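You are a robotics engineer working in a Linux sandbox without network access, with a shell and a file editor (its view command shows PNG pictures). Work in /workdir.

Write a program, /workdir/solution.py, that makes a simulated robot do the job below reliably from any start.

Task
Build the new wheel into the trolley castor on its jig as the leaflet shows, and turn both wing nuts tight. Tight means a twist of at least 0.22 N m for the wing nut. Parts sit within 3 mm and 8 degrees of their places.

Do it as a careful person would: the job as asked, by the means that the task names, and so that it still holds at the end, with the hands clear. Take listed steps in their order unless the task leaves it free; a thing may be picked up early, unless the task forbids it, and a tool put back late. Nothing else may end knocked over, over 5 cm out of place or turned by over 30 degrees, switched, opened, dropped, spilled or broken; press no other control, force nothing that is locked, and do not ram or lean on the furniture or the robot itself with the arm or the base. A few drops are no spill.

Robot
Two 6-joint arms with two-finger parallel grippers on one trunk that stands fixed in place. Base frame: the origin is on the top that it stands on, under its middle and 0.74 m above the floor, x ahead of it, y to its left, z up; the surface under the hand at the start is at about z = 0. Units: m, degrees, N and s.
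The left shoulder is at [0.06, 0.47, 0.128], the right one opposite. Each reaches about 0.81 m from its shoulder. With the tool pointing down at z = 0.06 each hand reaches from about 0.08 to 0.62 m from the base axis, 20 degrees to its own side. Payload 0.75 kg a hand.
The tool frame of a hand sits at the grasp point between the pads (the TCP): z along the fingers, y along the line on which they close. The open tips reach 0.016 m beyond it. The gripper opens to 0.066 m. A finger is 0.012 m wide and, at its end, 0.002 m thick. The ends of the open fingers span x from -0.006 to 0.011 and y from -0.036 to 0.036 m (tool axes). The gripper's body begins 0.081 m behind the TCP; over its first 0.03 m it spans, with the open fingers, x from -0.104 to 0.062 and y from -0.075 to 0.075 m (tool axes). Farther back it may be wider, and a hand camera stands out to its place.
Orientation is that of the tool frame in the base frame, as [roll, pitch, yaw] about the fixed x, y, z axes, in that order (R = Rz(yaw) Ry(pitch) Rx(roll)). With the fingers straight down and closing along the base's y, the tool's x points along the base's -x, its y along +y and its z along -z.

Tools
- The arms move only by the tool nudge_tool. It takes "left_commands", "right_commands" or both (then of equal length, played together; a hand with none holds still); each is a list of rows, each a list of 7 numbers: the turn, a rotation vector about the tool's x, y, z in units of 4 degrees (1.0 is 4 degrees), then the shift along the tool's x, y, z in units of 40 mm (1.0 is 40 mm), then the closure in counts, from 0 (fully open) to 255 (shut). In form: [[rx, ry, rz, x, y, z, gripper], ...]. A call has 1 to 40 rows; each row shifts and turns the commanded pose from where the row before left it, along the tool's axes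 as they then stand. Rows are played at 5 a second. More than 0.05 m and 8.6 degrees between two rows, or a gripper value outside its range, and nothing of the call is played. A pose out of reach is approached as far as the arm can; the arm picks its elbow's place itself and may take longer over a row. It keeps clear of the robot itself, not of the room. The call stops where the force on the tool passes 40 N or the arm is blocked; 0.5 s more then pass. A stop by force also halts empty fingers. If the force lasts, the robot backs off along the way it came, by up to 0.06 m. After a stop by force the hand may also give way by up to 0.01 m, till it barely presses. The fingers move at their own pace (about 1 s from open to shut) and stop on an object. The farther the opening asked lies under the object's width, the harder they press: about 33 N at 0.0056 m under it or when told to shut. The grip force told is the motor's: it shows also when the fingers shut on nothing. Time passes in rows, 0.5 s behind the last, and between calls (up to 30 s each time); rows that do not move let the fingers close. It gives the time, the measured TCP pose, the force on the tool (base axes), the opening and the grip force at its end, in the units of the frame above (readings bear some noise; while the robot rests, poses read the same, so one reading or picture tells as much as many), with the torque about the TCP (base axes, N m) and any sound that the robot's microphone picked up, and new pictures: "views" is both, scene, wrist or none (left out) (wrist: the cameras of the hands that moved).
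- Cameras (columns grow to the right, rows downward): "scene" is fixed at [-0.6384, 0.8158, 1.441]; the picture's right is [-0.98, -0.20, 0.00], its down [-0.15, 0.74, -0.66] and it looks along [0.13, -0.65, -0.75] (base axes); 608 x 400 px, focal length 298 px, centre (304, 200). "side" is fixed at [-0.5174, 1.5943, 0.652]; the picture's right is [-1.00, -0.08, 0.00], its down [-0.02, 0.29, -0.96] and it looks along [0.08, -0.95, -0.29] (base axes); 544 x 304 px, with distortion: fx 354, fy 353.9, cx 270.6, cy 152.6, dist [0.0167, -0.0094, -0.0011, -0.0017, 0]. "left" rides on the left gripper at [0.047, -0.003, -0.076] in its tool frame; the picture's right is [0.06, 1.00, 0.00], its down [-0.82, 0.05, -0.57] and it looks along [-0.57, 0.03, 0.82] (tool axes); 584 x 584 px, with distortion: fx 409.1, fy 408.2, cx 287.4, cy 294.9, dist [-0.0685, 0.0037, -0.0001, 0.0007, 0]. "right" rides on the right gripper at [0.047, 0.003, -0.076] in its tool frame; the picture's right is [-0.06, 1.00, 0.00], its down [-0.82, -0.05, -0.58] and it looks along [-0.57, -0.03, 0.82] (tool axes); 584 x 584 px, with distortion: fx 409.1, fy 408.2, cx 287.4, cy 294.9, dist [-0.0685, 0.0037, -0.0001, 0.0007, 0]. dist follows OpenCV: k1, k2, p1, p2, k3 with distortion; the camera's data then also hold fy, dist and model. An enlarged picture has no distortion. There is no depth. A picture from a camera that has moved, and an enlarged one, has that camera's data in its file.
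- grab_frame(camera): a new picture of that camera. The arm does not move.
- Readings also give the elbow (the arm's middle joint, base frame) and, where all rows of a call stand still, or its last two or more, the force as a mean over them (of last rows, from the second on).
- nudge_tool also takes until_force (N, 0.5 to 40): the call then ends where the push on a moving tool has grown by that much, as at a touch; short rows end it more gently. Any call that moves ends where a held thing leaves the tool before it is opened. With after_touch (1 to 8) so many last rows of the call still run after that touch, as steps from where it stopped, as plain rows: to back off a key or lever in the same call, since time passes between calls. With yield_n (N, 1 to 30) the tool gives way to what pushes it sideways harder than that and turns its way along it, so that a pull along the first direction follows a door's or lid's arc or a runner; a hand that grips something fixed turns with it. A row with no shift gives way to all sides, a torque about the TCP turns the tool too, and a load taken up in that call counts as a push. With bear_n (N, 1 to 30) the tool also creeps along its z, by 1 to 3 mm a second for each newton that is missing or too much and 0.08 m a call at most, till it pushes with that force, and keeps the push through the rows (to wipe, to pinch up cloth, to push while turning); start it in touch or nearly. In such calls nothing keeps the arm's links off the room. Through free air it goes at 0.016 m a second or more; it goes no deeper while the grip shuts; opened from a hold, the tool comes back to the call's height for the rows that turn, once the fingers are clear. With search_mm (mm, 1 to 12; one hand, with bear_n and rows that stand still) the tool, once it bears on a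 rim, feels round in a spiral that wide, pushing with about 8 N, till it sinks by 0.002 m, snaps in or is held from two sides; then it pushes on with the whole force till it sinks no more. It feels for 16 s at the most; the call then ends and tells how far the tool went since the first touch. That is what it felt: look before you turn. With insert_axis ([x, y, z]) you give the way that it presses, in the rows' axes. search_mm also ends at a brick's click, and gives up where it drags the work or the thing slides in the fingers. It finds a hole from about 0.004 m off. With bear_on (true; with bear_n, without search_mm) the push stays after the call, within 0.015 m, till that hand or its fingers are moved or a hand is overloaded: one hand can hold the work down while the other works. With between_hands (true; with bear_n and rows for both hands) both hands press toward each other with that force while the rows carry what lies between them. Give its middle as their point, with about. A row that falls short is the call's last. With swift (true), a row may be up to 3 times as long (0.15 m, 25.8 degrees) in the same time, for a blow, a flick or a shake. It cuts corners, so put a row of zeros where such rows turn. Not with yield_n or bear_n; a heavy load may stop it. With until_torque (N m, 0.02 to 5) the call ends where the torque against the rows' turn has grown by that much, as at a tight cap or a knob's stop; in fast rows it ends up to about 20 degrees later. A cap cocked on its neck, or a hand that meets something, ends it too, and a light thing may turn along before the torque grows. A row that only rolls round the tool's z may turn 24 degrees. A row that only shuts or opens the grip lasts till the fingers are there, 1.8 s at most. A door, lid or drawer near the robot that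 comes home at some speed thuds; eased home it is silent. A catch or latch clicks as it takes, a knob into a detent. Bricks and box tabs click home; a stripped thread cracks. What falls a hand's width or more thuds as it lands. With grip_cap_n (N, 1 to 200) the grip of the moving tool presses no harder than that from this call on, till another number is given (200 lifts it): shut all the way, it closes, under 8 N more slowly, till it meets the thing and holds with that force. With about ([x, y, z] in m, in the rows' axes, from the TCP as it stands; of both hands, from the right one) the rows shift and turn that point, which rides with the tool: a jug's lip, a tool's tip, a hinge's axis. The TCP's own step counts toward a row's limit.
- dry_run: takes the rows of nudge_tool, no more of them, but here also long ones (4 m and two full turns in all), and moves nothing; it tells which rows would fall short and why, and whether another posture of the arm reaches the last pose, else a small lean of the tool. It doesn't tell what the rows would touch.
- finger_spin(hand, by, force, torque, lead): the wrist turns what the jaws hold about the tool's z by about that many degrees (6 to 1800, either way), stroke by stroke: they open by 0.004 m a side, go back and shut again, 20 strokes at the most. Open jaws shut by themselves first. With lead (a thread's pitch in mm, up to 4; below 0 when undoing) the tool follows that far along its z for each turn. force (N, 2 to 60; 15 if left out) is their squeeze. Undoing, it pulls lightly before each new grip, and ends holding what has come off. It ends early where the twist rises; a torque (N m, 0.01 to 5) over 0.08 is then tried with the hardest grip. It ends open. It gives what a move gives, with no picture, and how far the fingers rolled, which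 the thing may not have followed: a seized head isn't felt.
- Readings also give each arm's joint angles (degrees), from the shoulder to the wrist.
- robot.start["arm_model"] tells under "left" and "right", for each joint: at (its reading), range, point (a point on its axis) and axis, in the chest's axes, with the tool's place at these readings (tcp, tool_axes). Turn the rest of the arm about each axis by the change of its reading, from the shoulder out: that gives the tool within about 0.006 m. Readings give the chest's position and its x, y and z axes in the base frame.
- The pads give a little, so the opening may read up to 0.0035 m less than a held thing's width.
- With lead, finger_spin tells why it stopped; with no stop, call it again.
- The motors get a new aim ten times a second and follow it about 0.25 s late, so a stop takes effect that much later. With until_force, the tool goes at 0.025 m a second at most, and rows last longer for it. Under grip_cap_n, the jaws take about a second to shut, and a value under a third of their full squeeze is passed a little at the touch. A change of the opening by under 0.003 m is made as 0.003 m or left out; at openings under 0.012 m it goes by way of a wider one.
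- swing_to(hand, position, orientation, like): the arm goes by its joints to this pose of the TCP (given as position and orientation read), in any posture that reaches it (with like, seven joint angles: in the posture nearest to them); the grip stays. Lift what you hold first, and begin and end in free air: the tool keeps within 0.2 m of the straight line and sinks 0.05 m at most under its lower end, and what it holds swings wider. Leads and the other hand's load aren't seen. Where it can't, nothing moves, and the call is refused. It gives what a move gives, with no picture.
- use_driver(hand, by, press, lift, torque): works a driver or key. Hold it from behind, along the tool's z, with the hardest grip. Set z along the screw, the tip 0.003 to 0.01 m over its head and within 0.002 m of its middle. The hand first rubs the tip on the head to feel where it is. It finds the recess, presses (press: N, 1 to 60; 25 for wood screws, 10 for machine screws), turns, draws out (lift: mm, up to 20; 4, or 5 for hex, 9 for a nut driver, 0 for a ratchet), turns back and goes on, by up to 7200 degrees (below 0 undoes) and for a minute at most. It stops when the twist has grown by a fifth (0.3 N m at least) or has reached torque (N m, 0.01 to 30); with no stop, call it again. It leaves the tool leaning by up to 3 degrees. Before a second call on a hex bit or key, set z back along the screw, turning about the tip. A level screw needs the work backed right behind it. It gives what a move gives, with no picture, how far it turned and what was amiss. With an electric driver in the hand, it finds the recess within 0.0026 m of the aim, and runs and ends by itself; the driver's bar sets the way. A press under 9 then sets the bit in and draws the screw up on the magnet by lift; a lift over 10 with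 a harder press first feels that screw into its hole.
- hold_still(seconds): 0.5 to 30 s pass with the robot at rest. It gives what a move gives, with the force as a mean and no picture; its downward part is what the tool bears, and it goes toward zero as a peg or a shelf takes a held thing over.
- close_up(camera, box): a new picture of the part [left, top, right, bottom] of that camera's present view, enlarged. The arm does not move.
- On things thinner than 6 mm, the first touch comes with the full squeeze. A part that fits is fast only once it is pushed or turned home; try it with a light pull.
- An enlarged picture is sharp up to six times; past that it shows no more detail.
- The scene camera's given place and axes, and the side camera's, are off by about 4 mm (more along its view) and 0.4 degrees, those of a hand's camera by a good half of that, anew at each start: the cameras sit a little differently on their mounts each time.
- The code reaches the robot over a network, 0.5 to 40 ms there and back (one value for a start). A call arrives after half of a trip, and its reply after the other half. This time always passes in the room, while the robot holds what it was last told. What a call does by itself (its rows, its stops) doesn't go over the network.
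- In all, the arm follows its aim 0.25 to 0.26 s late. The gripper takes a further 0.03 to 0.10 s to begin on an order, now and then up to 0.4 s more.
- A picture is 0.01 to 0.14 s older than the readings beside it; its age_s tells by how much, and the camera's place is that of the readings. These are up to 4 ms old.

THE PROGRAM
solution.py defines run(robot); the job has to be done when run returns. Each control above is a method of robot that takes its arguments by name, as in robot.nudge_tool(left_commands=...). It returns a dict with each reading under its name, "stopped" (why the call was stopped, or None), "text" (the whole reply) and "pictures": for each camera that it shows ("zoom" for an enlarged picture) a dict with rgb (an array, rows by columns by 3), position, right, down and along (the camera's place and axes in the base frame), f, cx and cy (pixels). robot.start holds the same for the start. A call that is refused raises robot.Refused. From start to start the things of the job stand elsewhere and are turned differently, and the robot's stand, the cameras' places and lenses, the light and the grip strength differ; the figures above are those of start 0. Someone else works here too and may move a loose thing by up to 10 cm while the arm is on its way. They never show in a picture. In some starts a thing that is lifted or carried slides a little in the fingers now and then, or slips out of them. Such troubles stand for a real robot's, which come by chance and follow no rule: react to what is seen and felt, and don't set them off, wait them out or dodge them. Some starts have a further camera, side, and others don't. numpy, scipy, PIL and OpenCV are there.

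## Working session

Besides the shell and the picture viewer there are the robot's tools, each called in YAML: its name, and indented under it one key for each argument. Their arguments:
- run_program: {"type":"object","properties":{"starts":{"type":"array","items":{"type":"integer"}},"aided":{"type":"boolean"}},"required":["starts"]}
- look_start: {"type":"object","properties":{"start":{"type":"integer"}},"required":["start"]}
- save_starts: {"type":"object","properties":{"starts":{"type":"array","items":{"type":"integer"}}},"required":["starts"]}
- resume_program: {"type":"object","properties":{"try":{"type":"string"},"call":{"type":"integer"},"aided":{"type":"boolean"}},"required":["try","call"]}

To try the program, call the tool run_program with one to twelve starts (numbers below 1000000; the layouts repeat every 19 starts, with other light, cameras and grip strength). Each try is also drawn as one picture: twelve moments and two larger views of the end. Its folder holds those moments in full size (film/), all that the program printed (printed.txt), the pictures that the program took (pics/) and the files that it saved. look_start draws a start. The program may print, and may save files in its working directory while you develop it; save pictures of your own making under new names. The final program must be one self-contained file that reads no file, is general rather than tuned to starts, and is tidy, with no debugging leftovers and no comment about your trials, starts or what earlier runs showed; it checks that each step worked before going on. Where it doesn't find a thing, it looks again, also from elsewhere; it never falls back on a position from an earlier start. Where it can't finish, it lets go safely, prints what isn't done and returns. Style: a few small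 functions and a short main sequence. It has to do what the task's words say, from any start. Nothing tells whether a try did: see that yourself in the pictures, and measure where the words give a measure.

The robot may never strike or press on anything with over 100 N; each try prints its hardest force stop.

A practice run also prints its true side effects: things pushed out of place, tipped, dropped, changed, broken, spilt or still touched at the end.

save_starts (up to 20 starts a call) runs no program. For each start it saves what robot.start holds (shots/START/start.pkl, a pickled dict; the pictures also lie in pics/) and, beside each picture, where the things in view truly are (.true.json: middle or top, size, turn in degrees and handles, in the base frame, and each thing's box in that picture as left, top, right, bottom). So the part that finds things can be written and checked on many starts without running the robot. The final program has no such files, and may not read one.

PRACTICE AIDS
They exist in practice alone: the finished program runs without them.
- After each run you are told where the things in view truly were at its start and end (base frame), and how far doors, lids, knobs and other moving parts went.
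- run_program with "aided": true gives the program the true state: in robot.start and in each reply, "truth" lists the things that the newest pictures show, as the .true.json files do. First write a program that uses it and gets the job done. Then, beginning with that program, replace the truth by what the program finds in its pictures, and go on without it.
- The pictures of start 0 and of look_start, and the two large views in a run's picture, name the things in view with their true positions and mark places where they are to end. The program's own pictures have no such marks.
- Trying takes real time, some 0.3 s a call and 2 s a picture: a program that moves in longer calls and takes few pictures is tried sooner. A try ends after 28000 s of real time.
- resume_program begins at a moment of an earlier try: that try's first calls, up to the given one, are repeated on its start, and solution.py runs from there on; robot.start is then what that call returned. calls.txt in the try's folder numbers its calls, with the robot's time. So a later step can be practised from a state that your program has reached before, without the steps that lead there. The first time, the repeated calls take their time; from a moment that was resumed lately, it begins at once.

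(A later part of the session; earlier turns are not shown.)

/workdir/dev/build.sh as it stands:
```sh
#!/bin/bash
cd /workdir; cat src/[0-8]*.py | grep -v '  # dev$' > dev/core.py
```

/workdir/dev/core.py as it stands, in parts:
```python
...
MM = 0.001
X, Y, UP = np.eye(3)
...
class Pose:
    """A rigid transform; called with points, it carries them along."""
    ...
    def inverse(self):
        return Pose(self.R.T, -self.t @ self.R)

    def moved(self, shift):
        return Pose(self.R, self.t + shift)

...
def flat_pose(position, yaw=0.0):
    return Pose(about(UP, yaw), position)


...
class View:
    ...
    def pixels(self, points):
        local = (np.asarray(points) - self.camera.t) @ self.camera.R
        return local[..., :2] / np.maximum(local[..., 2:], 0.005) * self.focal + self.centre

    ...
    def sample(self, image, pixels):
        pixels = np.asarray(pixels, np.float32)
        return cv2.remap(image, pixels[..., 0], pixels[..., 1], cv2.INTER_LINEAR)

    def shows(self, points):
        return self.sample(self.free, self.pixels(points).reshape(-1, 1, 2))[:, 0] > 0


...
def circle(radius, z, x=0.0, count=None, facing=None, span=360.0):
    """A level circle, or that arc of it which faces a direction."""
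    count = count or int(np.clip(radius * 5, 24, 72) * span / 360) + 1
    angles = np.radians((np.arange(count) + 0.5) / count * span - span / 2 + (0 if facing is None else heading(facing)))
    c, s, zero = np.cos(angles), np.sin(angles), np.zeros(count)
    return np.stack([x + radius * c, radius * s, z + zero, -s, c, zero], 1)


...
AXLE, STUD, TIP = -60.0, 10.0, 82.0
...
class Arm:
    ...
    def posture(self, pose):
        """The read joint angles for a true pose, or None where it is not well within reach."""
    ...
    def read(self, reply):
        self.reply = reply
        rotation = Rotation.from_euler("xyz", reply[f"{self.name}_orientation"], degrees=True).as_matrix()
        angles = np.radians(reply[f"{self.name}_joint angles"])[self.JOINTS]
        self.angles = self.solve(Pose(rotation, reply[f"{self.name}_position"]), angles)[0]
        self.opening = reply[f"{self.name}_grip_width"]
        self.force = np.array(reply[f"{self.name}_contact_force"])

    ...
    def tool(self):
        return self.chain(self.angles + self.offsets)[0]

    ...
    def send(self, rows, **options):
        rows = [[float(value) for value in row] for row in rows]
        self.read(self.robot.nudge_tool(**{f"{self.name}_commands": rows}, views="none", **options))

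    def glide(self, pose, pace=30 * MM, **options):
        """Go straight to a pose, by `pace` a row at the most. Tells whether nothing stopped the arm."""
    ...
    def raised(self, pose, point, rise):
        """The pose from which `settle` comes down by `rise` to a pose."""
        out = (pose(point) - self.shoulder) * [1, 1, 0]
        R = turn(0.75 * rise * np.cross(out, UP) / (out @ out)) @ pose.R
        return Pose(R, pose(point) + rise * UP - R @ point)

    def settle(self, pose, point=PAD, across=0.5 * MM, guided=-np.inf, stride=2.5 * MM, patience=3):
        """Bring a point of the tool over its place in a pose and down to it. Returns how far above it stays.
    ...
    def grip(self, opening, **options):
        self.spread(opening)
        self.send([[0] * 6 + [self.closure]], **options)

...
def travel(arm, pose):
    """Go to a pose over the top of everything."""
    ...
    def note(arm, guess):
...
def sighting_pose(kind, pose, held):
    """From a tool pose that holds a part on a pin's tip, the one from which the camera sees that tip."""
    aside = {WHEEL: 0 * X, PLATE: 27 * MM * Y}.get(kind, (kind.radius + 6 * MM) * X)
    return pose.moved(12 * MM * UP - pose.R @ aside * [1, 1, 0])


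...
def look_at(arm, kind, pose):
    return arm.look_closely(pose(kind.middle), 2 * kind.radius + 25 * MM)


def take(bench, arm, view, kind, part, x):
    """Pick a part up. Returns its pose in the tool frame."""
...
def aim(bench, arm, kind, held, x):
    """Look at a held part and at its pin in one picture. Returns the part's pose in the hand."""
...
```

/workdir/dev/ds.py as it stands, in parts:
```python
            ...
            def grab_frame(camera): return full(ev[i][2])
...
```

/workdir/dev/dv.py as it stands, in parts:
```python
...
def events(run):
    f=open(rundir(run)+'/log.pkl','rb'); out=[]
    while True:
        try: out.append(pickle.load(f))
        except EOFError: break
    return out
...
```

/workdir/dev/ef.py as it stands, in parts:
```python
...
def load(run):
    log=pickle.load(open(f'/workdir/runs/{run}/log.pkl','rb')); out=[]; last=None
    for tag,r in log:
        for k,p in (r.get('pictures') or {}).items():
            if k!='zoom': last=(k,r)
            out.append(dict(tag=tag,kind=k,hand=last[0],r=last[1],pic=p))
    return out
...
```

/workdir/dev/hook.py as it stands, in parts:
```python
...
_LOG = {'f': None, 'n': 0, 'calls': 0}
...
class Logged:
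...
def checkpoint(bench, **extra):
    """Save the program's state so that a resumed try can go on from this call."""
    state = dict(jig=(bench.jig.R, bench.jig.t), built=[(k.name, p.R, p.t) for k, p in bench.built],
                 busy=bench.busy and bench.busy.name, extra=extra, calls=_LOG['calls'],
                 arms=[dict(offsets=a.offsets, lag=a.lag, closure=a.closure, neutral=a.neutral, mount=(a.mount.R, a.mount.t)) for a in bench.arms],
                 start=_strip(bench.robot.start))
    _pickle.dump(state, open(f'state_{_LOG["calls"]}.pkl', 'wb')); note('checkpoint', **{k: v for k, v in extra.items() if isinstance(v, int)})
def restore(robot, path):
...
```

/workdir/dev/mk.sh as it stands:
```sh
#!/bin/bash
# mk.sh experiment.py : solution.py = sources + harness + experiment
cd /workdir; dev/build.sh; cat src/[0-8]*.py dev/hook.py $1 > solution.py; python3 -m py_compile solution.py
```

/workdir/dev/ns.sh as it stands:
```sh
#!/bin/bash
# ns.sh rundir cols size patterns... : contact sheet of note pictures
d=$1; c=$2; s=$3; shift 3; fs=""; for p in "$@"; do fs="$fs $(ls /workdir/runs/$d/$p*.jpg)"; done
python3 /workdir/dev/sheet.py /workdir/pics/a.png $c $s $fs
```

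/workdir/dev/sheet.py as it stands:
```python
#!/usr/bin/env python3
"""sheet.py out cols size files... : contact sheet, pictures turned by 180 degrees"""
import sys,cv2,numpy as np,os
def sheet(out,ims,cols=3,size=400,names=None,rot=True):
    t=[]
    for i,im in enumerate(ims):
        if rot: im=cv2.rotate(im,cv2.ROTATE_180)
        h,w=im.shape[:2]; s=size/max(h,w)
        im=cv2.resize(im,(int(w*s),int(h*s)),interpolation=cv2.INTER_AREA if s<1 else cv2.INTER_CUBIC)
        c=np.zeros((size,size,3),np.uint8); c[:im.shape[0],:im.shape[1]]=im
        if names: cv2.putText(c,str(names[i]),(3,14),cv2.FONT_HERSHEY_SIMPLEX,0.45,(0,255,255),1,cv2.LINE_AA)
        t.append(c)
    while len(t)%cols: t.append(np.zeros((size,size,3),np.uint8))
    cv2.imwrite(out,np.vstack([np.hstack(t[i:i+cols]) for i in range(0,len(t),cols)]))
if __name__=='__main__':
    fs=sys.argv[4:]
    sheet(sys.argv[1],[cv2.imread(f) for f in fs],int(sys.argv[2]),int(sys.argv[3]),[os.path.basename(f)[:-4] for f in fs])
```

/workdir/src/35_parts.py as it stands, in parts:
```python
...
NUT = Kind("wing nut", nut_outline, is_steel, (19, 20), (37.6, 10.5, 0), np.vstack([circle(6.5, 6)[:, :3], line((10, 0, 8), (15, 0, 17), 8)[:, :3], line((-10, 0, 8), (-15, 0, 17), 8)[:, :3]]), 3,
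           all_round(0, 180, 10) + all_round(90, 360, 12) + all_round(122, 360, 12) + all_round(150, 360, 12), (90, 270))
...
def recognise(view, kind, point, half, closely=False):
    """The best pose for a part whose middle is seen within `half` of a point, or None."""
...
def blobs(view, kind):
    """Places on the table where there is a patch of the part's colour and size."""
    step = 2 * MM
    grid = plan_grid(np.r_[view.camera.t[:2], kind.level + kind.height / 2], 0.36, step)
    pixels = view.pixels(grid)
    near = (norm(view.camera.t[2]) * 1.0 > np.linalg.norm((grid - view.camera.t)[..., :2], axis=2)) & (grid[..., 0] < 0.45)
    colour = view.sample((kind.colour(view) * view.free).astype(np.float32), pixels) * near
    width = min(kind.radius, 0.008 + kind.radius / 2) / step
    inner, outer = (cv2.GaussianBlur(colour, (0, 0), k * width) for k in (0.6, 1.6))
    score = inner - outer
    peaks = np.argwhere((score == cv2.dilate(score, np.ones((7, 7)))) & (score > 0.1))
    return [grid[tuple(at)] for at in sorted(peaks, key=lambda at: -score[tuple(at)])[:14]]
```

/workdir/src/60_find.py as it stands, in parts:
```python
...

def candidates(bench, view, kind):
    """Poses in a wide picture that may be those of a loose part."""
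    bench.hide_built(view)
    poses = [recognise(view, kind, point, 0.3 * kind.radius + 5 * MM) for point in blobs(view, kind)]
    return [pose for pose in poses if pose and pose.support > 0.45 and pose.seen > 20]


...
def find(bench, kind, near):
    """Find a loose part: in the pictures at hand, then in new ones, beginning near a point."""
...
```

View /workdir/runs/017_start14/film.png

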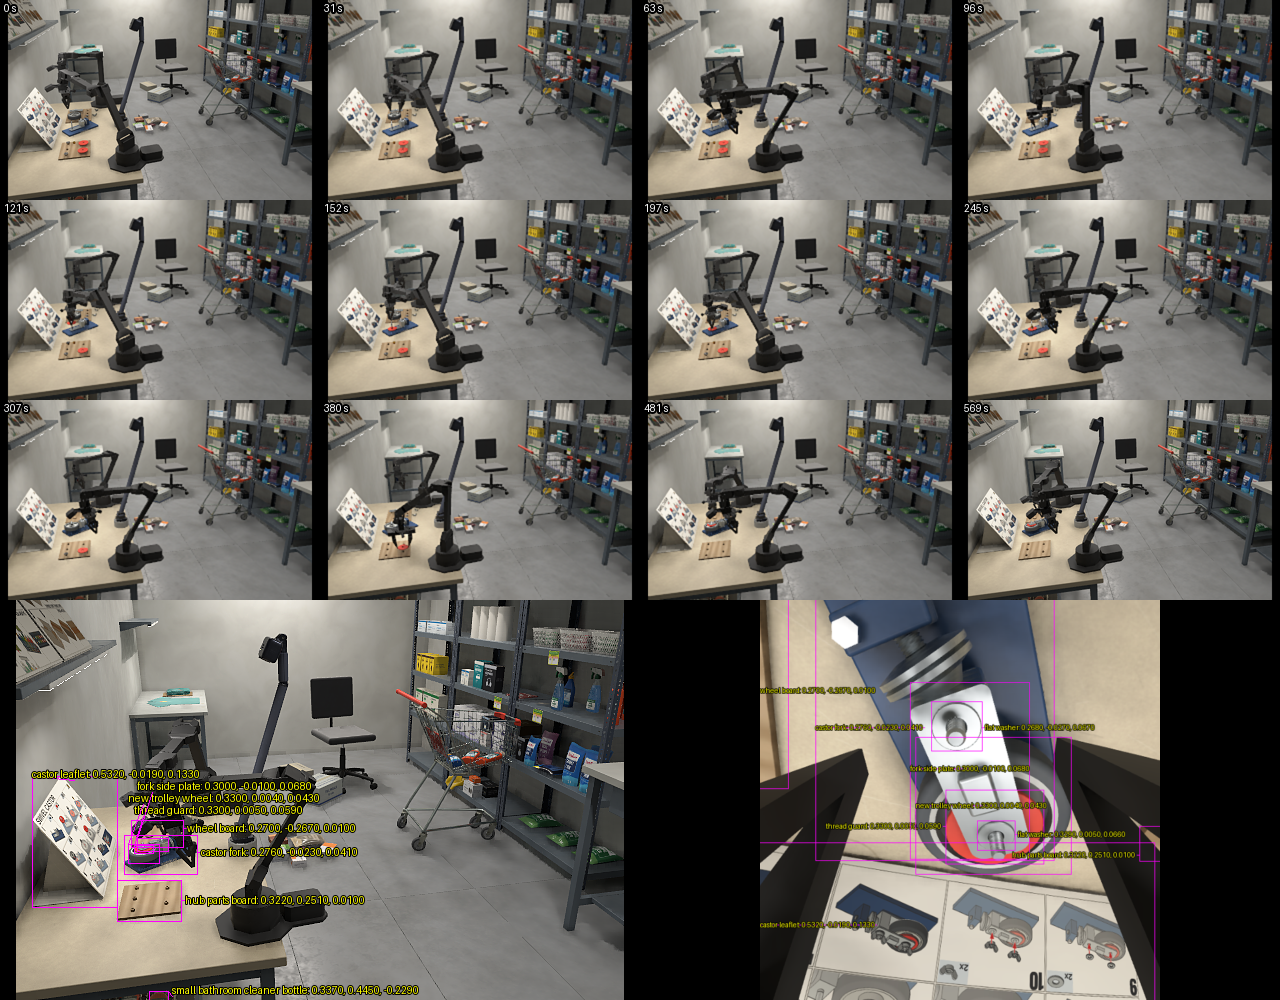

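```bash
cd /workdir && python3 - <<'E'
import sys; sys.path.insert(0,'dev')
from dv import *
import json
for r in ('17:8','17:14'):
    ev=events(r); last={}
    for e in ev:
        if e[0]=='call':
            for t in e[2].get('truth') or []: last[(t['name'],round(t['centre'][2],2) if 'guard' in t['name'] or 'bearing' in t['name'] else round(t['centre'][0],2) if 'washer' in t['name'] else 0)]=t
    for k,t in last.items():
        if t['centre'][2]>0.025 and 'leaflet' not in k[0]: print(r,k[0],t['centre'],t.get('size'),{a:b for a,b in t.items() if a not in('name','centre','size','box')})
E
python3 - <<'E'
import json,glob
for s in range(19):
    T={}
    for f in glob.glob(f'/workdir/shots/{s}/pics/*.true.json'):
        d=json.load(open(f)); d=d if isinstance(d,list) else d.get('things',d)
        for t in d: T[t['name'],tuple(t['centre'])]=t
    L=[t for t in T.values() if 'leaflet' in t['name']][0]
    mx=max(t['centre'][0] for t in T.values() if any(w in t['name'] for w in('bearing','spacer','guard','washer','nut','trolley wheel','side plate')))
    print(s,L['centre'],L['size'],L.get('turn',L.get('yaw')),mx, [k for k in L if k not in ('name','centre','size')] if s==0 else '')
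E
```

```text
17:8 castor fork [0.227, 0.049, 0.041] [0.22, 0.1, 0.082] {'yaw': -23.0, 'tilt': 0, 'foot_top_z': [0.0, 0.082]}
17:8 brass spacer [0.172, 0.072, 0.043] [0.014, 0.013, 0.012] {'yaw': 177.0, 'tilt': 0, 'foot_top_z': [0.037, 0.049]}
17:8 new trolley wheel [0.173, 0.072, 0.043] [0.096, 0.096, 0.026] {'yaw': 145.0, 'tilt': 0, 'foot_top_z': [0.029, 0.056]}
17:8 fork side plate [0.202, 0.059, 0.069] [0.101, 0.036, 0.012] {'yaw': -23.0, 'tilt': 0, 'foot_top_z': [0.062, 0.075]}
17:8 flat washer [0.197, -0.135, 0.122] [0.022, 0.021, 0.002] {'yaw': 97.0, 'tilt': 1, 'foot_top_z': [0.121, 0.123]}
17:8 thread guard [0.18, 0.34, 0.041] [0.058, 0.058, 0.006] {'yaw': 93.0, 'tilt': 0, 'foot_top_z': [0.038, 0.044]}
17:8 thread guard [0.201, 0.051, 0.12] [0.058, 0.058, 0.006] {'yaw': 97.0, 'tilt': 1, 'foot_top_z': [0.116, 0.123]}
17:8 thread guard [0.171, 0.072, 0.095] [0.058, 0.058, 0.006] {'yaw': 97.0, 'tilt': 1, 'foot_top_z': [0.091, 0.099]}
17:8 thread guard [0.172, 0.073, 0.088] [0.058, 0.058, 0.006] {'yaw': 97.0, 'tilt': 1, 'foot_top_z': [0.084, 0.091]}
17:8 thread guard [0.172, 0.073, 0.076] [0.058, 0.058, 0.006] {'yaw': 97.0, 'tilt': 0, 'foot_top_z': [0.073, 0.08]}
17:8 thread guard [0.172, 0.073, 0.074] [0.058, 0.058, 0.006] {'yaw': 97.0, 'tilt': 1, 'foot_top_z': [0.071, 0.077]}
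17:8 thread guard [0.172, 0.073, 0.027] [0.058, 0.058, 0.006] {'yaw': 94.0, 'tilt': 0, 'foot_top_z': [0.024, 0.03]}
17:8 ball bearing [0.268, 0.364, 0.041] [0.022, 0.021, 0.007] {'yaw': 92.0, 'tilt': 0, 'foot_top_z': [0.037, 0.044]}
17:8 ball bearing [0.186, 0.063, 0.119] [0.022, 0.021, 0.007] {'yaw': 143.0, 'tilt': 1, 'foot_top_z': [0.115, 0.123]}
17:8 ball bearing [0.172, 0.072, 0.095] [0.022, 0.021, 0.007] {'yaw': 144.0, 'tilt': 1, 'foot_top_z': [0.091, 0.099]}
17:8 ball bearing [0.172, 0.072, 0.086] [0.022, 0.021, 0.007] {'yaw': 144.0, 'tilt': 1, 'foot_top_z': [0.082, 0.089]}
17:8 ball bearing [0.172, 0.072, 0.078] [0.022, 0.021, 0.007] {'yaw': 142.0, 'tilt': 2, 'foot_top_z': [0.074, 0.082]}
17:8 ball bearing [0.172, 0.072, 0.067] [0.022, 0.021, 0.007] {'yaw': 142.0, 'tilt': 2, 'foot_top_z': [0.063, 0.071]}
17:8 ball bearing [0.172, 0.072, 0.06] [0.022, 0.021, 0.007] {'yaw': 142.0, 'tilt': 2, 'foot_top_z': [0.056, 0.064]}
17:8 ball bearing [0.172, 0.072, 0.053] [0.022, 0.021, 0.007] {'yaw': 142.0, 'tilt': 2, 'foot_top_z': [0.049, 0.057]}
17:8 ball bearing [0.172, 0.072, 0.034] [0.022, 0.021, 0.007] {'yaw': 141.0, 'tilt': 0, 'foot_top_z': [0.03, 0.037]}
17:8 thread guard [0.172, 0.073, 0.059] [0.058, 0.058, 0.006] {'yaw': 96.0, 'tilt': 2, 'foot_top_z': [0.055, 0.063]}
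17:8 flat washer [0.159, 0.081, 0.087] [0.022, 0.021, 0.002] {'yaw': -140.0, 'tilt': 1, 'foot_top_z': [0.085, 0.088]}
17:8 flat washer [0.172, 0.072, 0.066] [0.022, 0.021, 0.002] {'yaw': -145.0, 'tilt': 0, 'foot_top_z': [0.065, 0.067]}
17:8 flat washer [0.235, 0.045, 0.094] [0.022, 0.021, 0.002] {'yaw': 179.0, 'tilt': 1, 'foot_top_z': [0.092, 0.095]}
17:8 flat washer [0.224, 0.055, 0.09] [0.022, 0.021, 0.002] {'yaw': 179.0, 'tilt': 1, 'foot_top_z': [0.089, 0.091]}
17:8 flat washer [0.237, 0.045, 0.067] [0.022, 0.021, 0.002] {'yaw': 179.0, 'tilt': 0, 'foot_top_z': [0.066, 0.068]}
17:14 castor fork [0.276, -0.023, 0.041] [0.22, 0.1, 0.082] {'yaw': -153.0, 'tilt': 0, 'foot_top_z': [0.0, 0.082]}
17:14 brass spacer [0.33, 0.005, 0.043] [0.014, 0.013, 0.012] {'yaw': -77.0, 'tilt': 1, 'foot_top_z': [0.037, 0.049]}
17:14 new trolley wheel [0.33, 0.004, 0.043] [0.096, 0.096, 0.026] {'yaw': 80.0, 'tilt': 1, 'foot_top_z': [0.029, 0.056]}
17:14 fork side plate [0.3, -0.01, 0.068] [0.101, 0.036, 0.012] {'yaw': -153.0, 'tilt': 1, 'foot_top_z': [0.062, 0.075]}
17:14 flat washer [0.214, -0.223, 0.122] [0.022, 0.021, 0.002] {'yaw': 84.0, 'tilt': 1, 'foot_top_z': [0.121, 0.123]}
17:14 flat washer [0.22, -0.167, 0.12] [0.022, 0.021, 0.002] {'yaw': 84.0, 'tilt': 0, 'foot_top_z': [0.119, 0.121]}
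17:14 thread guard [0.28, 0.302, 0.039] [0.058, 0.058, 0.006] {'yaw': 84.0, 'tilt': 0, 'foot_top_z': [0.036, 0.043]}
17:14 thread guard [0.279, 0.303, 0.126] [0.058, 0.058, 0.006] {'yaw': 84.0, 'tilt': 0, 'foot_top_z': [0.123, 0.129]}
17:14 thread guard [0.293, 0.007, 0.121] [0.058, 0.058, 0.006] {'yaw': -10.0, 'tilt': 1, 'foot_top_z': [0.117, 0.124]}
17:14 thread guard [0.295, 0.005, 0.102] [0.058, 0.058, 0.006] {'yaw': -10.0, 'tilt': 0, 'foot_top_z': [0.099, 0.105]}
17:14 thread guard [0.33, 0.004, 0.086] [0.058, 0.058, 0.006] {'yaw': -10.0, 'tilt': 0, 'foot_top_z': [0.082, 0.089]}
17:14 thread guard [0.329, 0.004, 0.079] [0.058, 0.058, 0.006] {'yaw': -10.0, 'tilt': 0, 'foot_top_z': [0.075, 0.082]}
17:14 thread guard [0.329, 0.005, 0.073] [0.058, 0.058, 0.006] {'yaw': -10.0, 'tilt': 1, 'foot_top_z': [0.07, 0.077]}
17:14 thread guard [0.329, 0.005, 0.027] [0.058, 0.058, 0.006] {'yaw': 50.0, 'tilt': 0, 'foot_top_z': [0.024, 0.03]}
17:14 ball bearing [0.373, 0.311, 0.039] [0.022, 0.021, 0.007] {'yaw': 84.0, 'tilt': 0, 'foot_top_z': [0.035, 0.043]}
17:14 ball bearing [0.314, 0.006, 0.121] [0.022, 0.021, 0.007] {'yaw': -9.0, 'tilt': 1, 'foot_top_z': [0.117, 0.124]}
17:14 ball bearing [0.313, 0.003, 0.101] [0.022, 0.021, 0.007] {'yaw': -9.0, 'tilt': 0, 'foot_top_z': [0.097, 0.104]}
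17:14 ball bearing [0.329, 0.006, 0.085] [0.022, 0.021, 0.007] {'yaw': -9.0, 'tilt': 0, 'foot_top_z': [0.081, 0.088]}
17:14 ball bearing [0.33, 0.004, 0.08] [0.022, 0.021, 0.007] {'yaw': -8.0, 'tilt': 1, 'foot_top_z': [0.077, 0.084]}
17:14 ball bearing [0.33, 0.004, 0.069] [0.022, 0.021, 0.007] {'yaw': -9.0, 'tilt': 1, 'foot_top_z': [0.065, 0.072]}
17:14 ball bearing [0.33, 0.004, 0.058] [0.022, 0.021, 0.007] {'yaw': -9.0, 'tilt': 1, 'foot_top_z': [0.055, 0.062]}
17:14 ball bearing [0.33, 0.005, 0.052] [0.022, 0.021, 0.007] {'yaw': -9.0, 'tilt': 1, 'foot_top_z': [0.049, 0.056]}
17:14 ball bearing [0.33, 0.004, 0.033] [0.022, 0.021, 0.007] {'yaw': 81.0, 'tilt': 1, 'foot_top_z': [0.03, 0.037]}
17:14 thread guard [0.33, 0.005, 0.059] [0.058, 0.058, 0.006] {'yaw': -11.0, 'tilt': 1, 'foot_top_z': [0.055, 0.062]}
17:14 flat washer [0.314, 0.006, 0.09] [0.022, 0.021, 0.002] {'yaw': -129.0, 'tilt': 1, 'foot_top_z': [0.089, 0.091]}
17:14 flat washer [0.329, 0.005, 0.066] [0.022, 0.021, 0.002] {'yaw': -129.0, 'tilt': 1, 'foot_top_z': [0.065, 0.067]}
17:14 flat washer [0.283, -0.022, 0.096] [0.022, 0.021, 0.002] {'yaw': 36.0, 'tilt': 0, 'foot_top_z': [0.095, 0.097]}
17:14 flat washer [0.268, -0.027, 0.067] [0.022, 0.021, 0.002] {'yaw': 36.0, 'tilt': 1, 'foot_top_z': [0.066, 0.068]}
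0 [0.513, 0.035, 0.133] [0.42, 0.193, 0.265] -88.0 0.383 ['yaw', 'tilt', 'foot_top_z', 'box']
1 [0.502, -0.028, 0.133] [0.42, 0.193, 0.265] -91.0 0.324 
2 [0.486, 0.029, 0.133] [0.42, 0.193, 0.265] -86.0 0.318 
3 [0.504, 0.054, 0.133] [0.42, 0.193, 0.265] -91.0 0.366 
4 [0.491, 0.173, 0.133] [0.42, 0.193, 0.265] -86.0 0.304 
5 [0.456, 0.047, 0.133] [0.42, 0.193, 0.265] -89.0 0.299 
6 [0.504, 0.015, 0.133] [0.42, 0.193, 0.265] -83.0 0.35 
7 [0.519, 0.055, 0.133] [0.42, 0.193, 0.265] -92.0 0.378 
8 [0.476, 0.055, 0.133] [0.42, 0.193, 0.265] -86.0 0.314 
9 [0.485, 0.01, 0.133] [0.42, 0.193, 0.265] -89.0 0.321 
10 [0.502, 0.032, 0.133] [0.42, 0.193, 0.265] -86.0 0.319 
11 [0.453, 0.058, 0.133] [0.42, 0.193, 0.265] -94.0 0.293 
12 [0.51, 0.0, 0.133] [0.42, 0.193, 0.265] -95.0 0.343 
13 [0.478, 0.062, 0.133] [0.42, 0.193, 0.265] -92.0 0.356 
14 [0.516, -0.017, 0.133] [0.42, 0.193, 0.265] -98.0 0.375 
15 [0.511, -0.029, 0.133] [0.42, 0.193, 0.265] -97.0 0.365 
16 [0.515, 0.061, 0.133] [0.42, 0.193, 0.265] -89.0 0.378 
17 [0.458, 0.022, 0.133] [0.42, 0.193, 0.265] -89.0 0.312 
18 [0.502, 0.022, 0.133] [0.42, 0.193, 0.265] -92.0 0.341 
```

```bash
cd /workdir && grep -A30 "===== side plate" runs/017_start7/notes.txt | cut -c1-140; grep -B3 -A12 STOPPED runs/017_start14/notes.txt | cut -c1-160; dev/ns.sh 017_start7 2 500 n036 n037
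```

```text
[328 425s 543] ===== side plate 
[328 425s 543] checkpoint   step=6
[333 437s 556] inspect side plate n036 at=[306.0, -293.9, 20.8] tilt=0.3 sup=1.00/133
[337 449s 566] free side plate n037 at=[305.0, -293.5, 20.0] tilt=0.0 sup=0.89/105
[337 449s 566] again   shift=[-1.05, 0.41, -0.81, 0.0, -0.01, 0.04] support=0.89
[338 450s 567] settle   miss=[0.03, -0.02, -12.41, -0.99, 1.3, 0.13] force=[0.9, 0.0, 2.1]
[339 451s 568] settle   miss=[0.45, -0.07, -6.73, -0.79, 0.91, -0.05] force=[0.1, 0.4, 3.0]
[340 451s 568] settle   miss=[0.74, 0.9, -2.25, -0.39, 0.31, -0.04] force=[-1.6, 1.1, 1.3]
[341 452s 569] settle   miss=[0.0, 0.44, 0.58, -0.39, 0.32, -0.02] force=[-1.9, -0.1, 3.1]
[342 453s 571] gripped   opening=15.1 force=33.0
[344 457s 575] STOPPED   why=stopped in row 3 (right hand): the held thing left the tool; the commanded pose is now the measured one
[127 176s 203] press   left=34.39 miss=[-0.07, 1.15, 0.02, 0.74, 0.44, 0.18] force=[4.0, -8.5, 28.7]
[128 176s 205] press   left=34.49 miss=[-0.07, 1.15, 0.02, 0.74, 0.44, 0.18] force=[2.8, -6.3, 27.9]
[129 178s 207] press   left=34.48 miss=[-0.07, 1.15, 0.02, 0.73, 0.34, 0.08] force=[1.6, -3.7, 30.6]
[130 179s 209] STOPPED   why=stopped in row 2 (left hand): the force on the tool passed its limit at 44 N (the readings are from after the stop); the commanded 
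[130 179s 209] press   left=26.5 miss=[0.34, -0.4, -0.01, 0.19, -0.12, -0.01] force=[-1.2, 1.9, -2.8]
[134 182s 213] placed bearing n013 high=26.47 at=[333.8, 4.8, 56.5] tilt=0.6 sup=0.96/51
[135 183s 214] settle   miss=[2.42, -0.71, -9.5, 0.54, 0.35, -0.01] force=[6.0, -10.1, 0.4]
[136 184s 214] settle   miss=[1.22, -0.04, -8.86, 0.77, 0.73, -0.01] force=[-2.4, 5.2, 0.6]
[137 185s 215] settle   miss=[1.25, -0.07, -8.44, 0.67, 0.64, -0.01] force=[-1.3, 1.7, 0.8]
[138 186s 215] settle   miss=[-1.06, -0.58, -5.26, 0.31, 1.07, -0.1] force=[0.1, 1.8, 0.8]
[139 186s 216] settle   miss=[0.79, 0.87, -1.43, 0.56, 0.54, -0.01] force=[-1.7, 3.8, 0.5]
[140 187s 217] settle   miss=[0.6, -0.7, 1.12, -0.05, 0.5, 0.01] force=[-5.0, 6.7, -1.6]
[141 188s 218] settle   miss=[0.5, -0.52, 1.12, -0.15, 0.51, 0.01] force=[-4.8, 9.4, -0.8]
[142 189s 220] press   left=26.25 miss=[0.32, 0.01, 0.0, 0.41, 0.06, 0.09] force=[-1.7, 2.7, 14.7]
[143 190s 221] press   left=25.48 miss=[-0.17, 0.4, 0.02, 0.53, 0.35, 0.09] force=[-3.9, 6.5, 19.0]
[144 190s 223] press   left=24.87 miss=[-0.27, 0.51, 0.02, 0.34, 0.37, 0.1] force=[-3.7, 6.0, 25.4]
```

```bash
cd /workdir && python3 - <<'E'
def sub(path, a, b):
    s=open(path).read(); assert s.count(a)==1,(path,a,s.count(a)); open(path,'w').write(s.replace(a,b))
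sub('src/60_find.py','''    poses = [recognise(view, kind, point, 0.3 * kind.radius + 5 * MM) for point in blobs(view, kind)]
    return [pose for pose in poses if pose and pose.support > 0.45 and pose.seen > 20]
''','''    points = [point for point in blobs(view, kind) if not on_leaflet(view, point, kind.radius)]
    poses = [recognise(view, kind, point, 0.3 * kind.radius + 5 * MM) for point in points]
    return [pose for pose in poses if pose and pose.support > 0.45 and pose.seen > 20]
''')
sub('src/60_find.py','''def candidates(''','''def on_leaflet(view, point, radius):
    """Whether what lies round a point at the table's back has not the colour of table or wood."""
    ring = point + np.vstack([circle(radius / MM + gap, 0, count=24)[:, :3] for gap in (8, 16, 24)]) * MM
    ring = ring[view.shows(ring)]
    return point[0] > 0.34 and (len(ring) < 12 or np.mean(view.sample(view.warmth, view.pixels(ring)[:, None]) > -0.1) < 0.5)


def candidates(''')
sub('src/35_parts.py','(grid[..., 0] < 0.45)','(grid[..., 0] < 0.43)')
E
cat > exp/e5.py <<'E'


def truth_of(robot, arm, word):
    robot.grab_frame(camera=arm.name)
    return [(t['centre'], t['yaw'], t['tilt'], t['foot_top_z']) for t in robot.truth if word in t['name']]
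def run(robot):
    robot = Logged(robot)
    bench, extra = restore(robot, '/workdir/runs/017_start8/state_407.pkl')
    try:
        kind, x = NUT, AXLE
        arm, view, part = find(bench, kind, np.array([0.14, -0.26, 0.01]))
        held = take(bench, arm, view, kind, part, x)
        poses = [bench.jig @ flat_pose((x * MM, 0, TIP * MM), yaw) @ held.inverse() for yaw in range(0, 360, 15)]
        print('sign', arm.axes[5] @ arm.home.axis, [round(np.degrees(arm.posture(p)[5])) if arm.posture(p) is not None else None for p in poses])
        sign = np.sign(arm.axes[5] @ arm.home.axis)
        pose = min((p for p in poses if arm.posture(p) is not None), key=lambda p: abs(np.degrees(arm.posture(p)[5]) + sign * 100))
        yaw = (pose @ held).yaw - bench.jig.yaw
        def at(z):
            return bench.jig @ flat_pose((x * MM, 0, z * MM), yaw) @ held.inverse()
        travel(arm, sighting_pose(kind, at(TIP), held))
        held = aim(bench, arm, kind, held, x)
        print('held', held.t, held.tilt)
        checkpoint(bench, held=(held.R, held.t), yaw=yaw)
        arm.glide(arm.raised(at(TIP - 3), held.t, 14 * MM), 8 * MM)
        high = arm.settle(at(TIP - 6), held.t, guided=(TIP - 1.0) * MM, stride=1.5 * MM, patience=2)
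        print('high', high, arm.force, truth_of(robot, arm, 'nut'))
        for stroke in range(4):
            for k in range(3):
                arm.send([[0, 0, 5, 0, 0, 0, 255]] * 3)
                print(stroke, k, 'z %.2f' % ((arm.tool @ held).t[2] * 1e3), arm.force, arm.reply['right_wrist_torque'], arm.opening, arm.reply.get('sound'), truth_of(robot, arm, 'nut'))
            arm.grip(46 * MM)
            print('open', truth_of(robot, arm, 'nut'))
            note('open', view=look_at(arm, kind, arm.tool @ held))
            arm.send([[0, 0, -5, 0, 0, 0, arm.closure]] * 9)
            arm.grip(0)
            print('shut', arm.opening, arm.force, truth_of(robot, arm, 'nut'))
        print(arm.reply['text'])
    except Exception:
        _tb.print_exc(file=__import__('sys').stdout)
E
dev/mk.sh exp/e5.py; tail -3 runs/017_start8/calls.txt | cut -c1-200
```

```text
405 501.5 s nudge_tool
406 502.8 s nudge_tool
407 502.8 s close_up
```

resume_program:
  try: "017_start8"
  call: 407
  aided: true

```text
start 8: the program ran to its end; ended at 583 s after 84 calls; force stops 0; side effects: fork nut is still touched; picture: runs/018_start8/film.png
truly, at the start (base frame, m): castor fork middle [0.227, 0.049, 0.041], turned -23.0 degrees; thread guard middle [0.18, 0.34, 0.019], turned 93.0 degrees; thread guard middle [0.185, 0.25, 0.019], turned 93.0 degrees; ball bearing middle [0.269, 0.365, 0.02], turned 93.0 degrees; ball bearing middle [0.276, 0.235, 0.02], turned 93.0 degrees; brass spacer middle [0.314, 0.26, 0.014], turned 134.0 degrees; new trolley wheel middle [0.29, -0.165, 0.027], turned 93.0 degrees; fork side plate middle [0.292, -0.285, 0.026], turned 3.0 degrees; wheel board middle [0.263, -0.221, 0.01], turned -87.0 degrees; castor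 leaflet middle [0.476, 0.055, 0.133], turned -86.0 degrees; hub parts board middle [0.228, 0.297, 0.01], turned -87.0 degrees
truly, at the end (base frame, m): castor fork middle [0.227, 0.049, 0.041], turned -23.0 degrees; thread guard middle [0.172, 0.072, 0.059], turned 97.0 degrees; thread guard middle [0.172, 0.073, 0.027], turned 94.0 degrees; ball bearing middle [0.172, 0.072, 0.053], turned 142.0 degrees; ball bearing middle [0.172, 0.072, 0.034], turned 142.0 degrees; brass spacer middle [0.172, 0.072, 0.043], turned 178.0 degrees; new trolley wheel middle [0.172, 0.072, 0.043], turned 145.0 degrees; fork side plate middle [0.202, 0.059, 0.069], turned -23.0 degrees; flat washer middle [0.171, 0.072, 0.066], turned -145.0 degrees; wing nut middle [0.172, 0.072, 0.082], turned 85.0 degrees; hub parts board middle [0.228, 0.298, 0.01], turned -87.0 degrees; wheel board middle [0.263, -0.222, 0.01], turned -86.0 degrees; castor leaflet middle [0.505, 0.074, 0.133], turned -87.0 degrees; fittings rack middle [0.251, 0.154, -0.234], turned -87.0 degrees
73.61 [-0.3 -0.4 -0.8] [0.01, -0.01, 0.05] 0.0364 None [([0.172, 0.072, 0.084], -97.0, 0, [0.074, 0.094])]
open [([0.172, 0.072, 0.084], -98.0, 0, [0.074, 0.094])]
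shut 0.0364 [1.  1.1 2.5] [([0.172, 0.072, 0.084], -98.0, 0, [0.074, 0.094])]
1 0 z 72.01 [ 0.2 -3.7  0.6] [0.03, 0.15, 0.05] 0.0364 None [([0.172, 0.072, 0.084], -157.0, 0, [0.074, 0.093])]
1 1 z 71.81 [0.9 4.9 3.7] [0.08, 0.06, 0.03] 0.0364 None [([0.172, 0.072, 0.083], 143.0, 0, [0.074, 0.093])]
1 2 z 71.71 [0.8 2.1 2. ] [0.0, -0.02, 0.02] 0.0364 None [([0.172, 0.072, 0.083], 84.0, 0, [0.073, 0.093])]
open [([0.172, 0.072, 0.083], 83.0, 0, [0.073, 0.093])]
shut 0.0362 [ 1.   4.4 -0.5] [([0.172, 0.072, 0.083], 83.0, 0, [0.073, 0.093])]
2 0 z 71.51 [0.8 1.5 1.1] [-0.02, 0.12, 0.03] 0.0364 None [([0.172, 0.072, 0.083], 24.0, 0, [0.073, 0.093])]
2 1 z 71.11 [0.5 3.4 0.1] [0.02, 0.14, 0.05] 0.0364 None [([0.172, 0.072, 0.083], -36.0, 0, [0.073, 0.093])]
2 2 z 70.91 [-1.8 -5.6  0. ] [0.34, -0.09, 0.06] 0.0364 None [([0.172, 0.072, 0.083], -96.0, 0, [0.073, 0.092])]
open [([0.172, 0.072, 0.083], -96.0, 0, [0.073, 0.092])]
shut 0.0364 [1.3 9.8 8. ] [([0.172, 0.072, 0.083], -96.0, 0, [0.073, 0.092])]
3 0 z 69.41 [1.5 6.  2.7] [-0.07, 0.27, 0.03] 0.0364 None [([0.172, 0.072, 0.082], -155.0, 0, [0.073, 0.092])]
3 1 z 69.31 [ 0.  -0.8  0.5] [0.03, 0.21, 0.05] 0.0364 None [([0.172, 0.072, 0.082], 145.0, 0, [0.072, 0.092])]
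3 2 z 69.62 [-0.9  4.1 -0.5] [-0.07, 0.08, 0.04] 0.0364 None [([0.172, 0.072, 0.082], 85.0, 0, [0.072, 0.092])]
open [([0.172, 0.072, 0.082], 85.0, 0, [0.072, 0.092])]
shut 0.0364 [1.9 7.4 3.7] [([0.172, 0.072, 0.082], 85.0, 0, [0.072, 0.092])]
t: 582.7
left_position: [0.2179, 0.4029, 0.1893]
left_orientation: [179.3, -10.7, -179.7]
left_contact_force: [1.9, -0.6, 0.0]
left_mean force: [2.33, -1.41, 0.95]
left_wrist_torque: [-0.08, -0.05, -0.03]
left_grip_width: 0.066
left_grip_force: 0.1
left_joint angles: [19.6, -28.5, 0.0, 125.1, 3.0, 93.8, 19.7]
left_elbow: [-0.0259, 0.5001, 0.4199]
right_position: [0.1722, 0.072, 0.0923]
right_orientation: [178.4, -0.2, -6.8]
right_contact_force: [1.9, 7.4, 3.7]
right_mean force: [0.47, 2.76, 2.24]
right_wrist_torque: [-0.05, 0.02, -0.06]
right_grip_width: 0.0364
right_grip_force: 31.9
right_joint angles: [78.4, 46.7, 0.0, 43.0, -0.4, 91.9, -94.8]
right_elbow: [0.1119, -0.2159, 0.2898]
right joints allow a turn about the tool's z of: [270.0, -80.0]
chest position: [-0.0, -0.0, 0.1281]
chest axes: [[1.0, 0.0, 0.0], [0.0, 1.0, 0.0], [0.0, 0.0, 1.0]]
```

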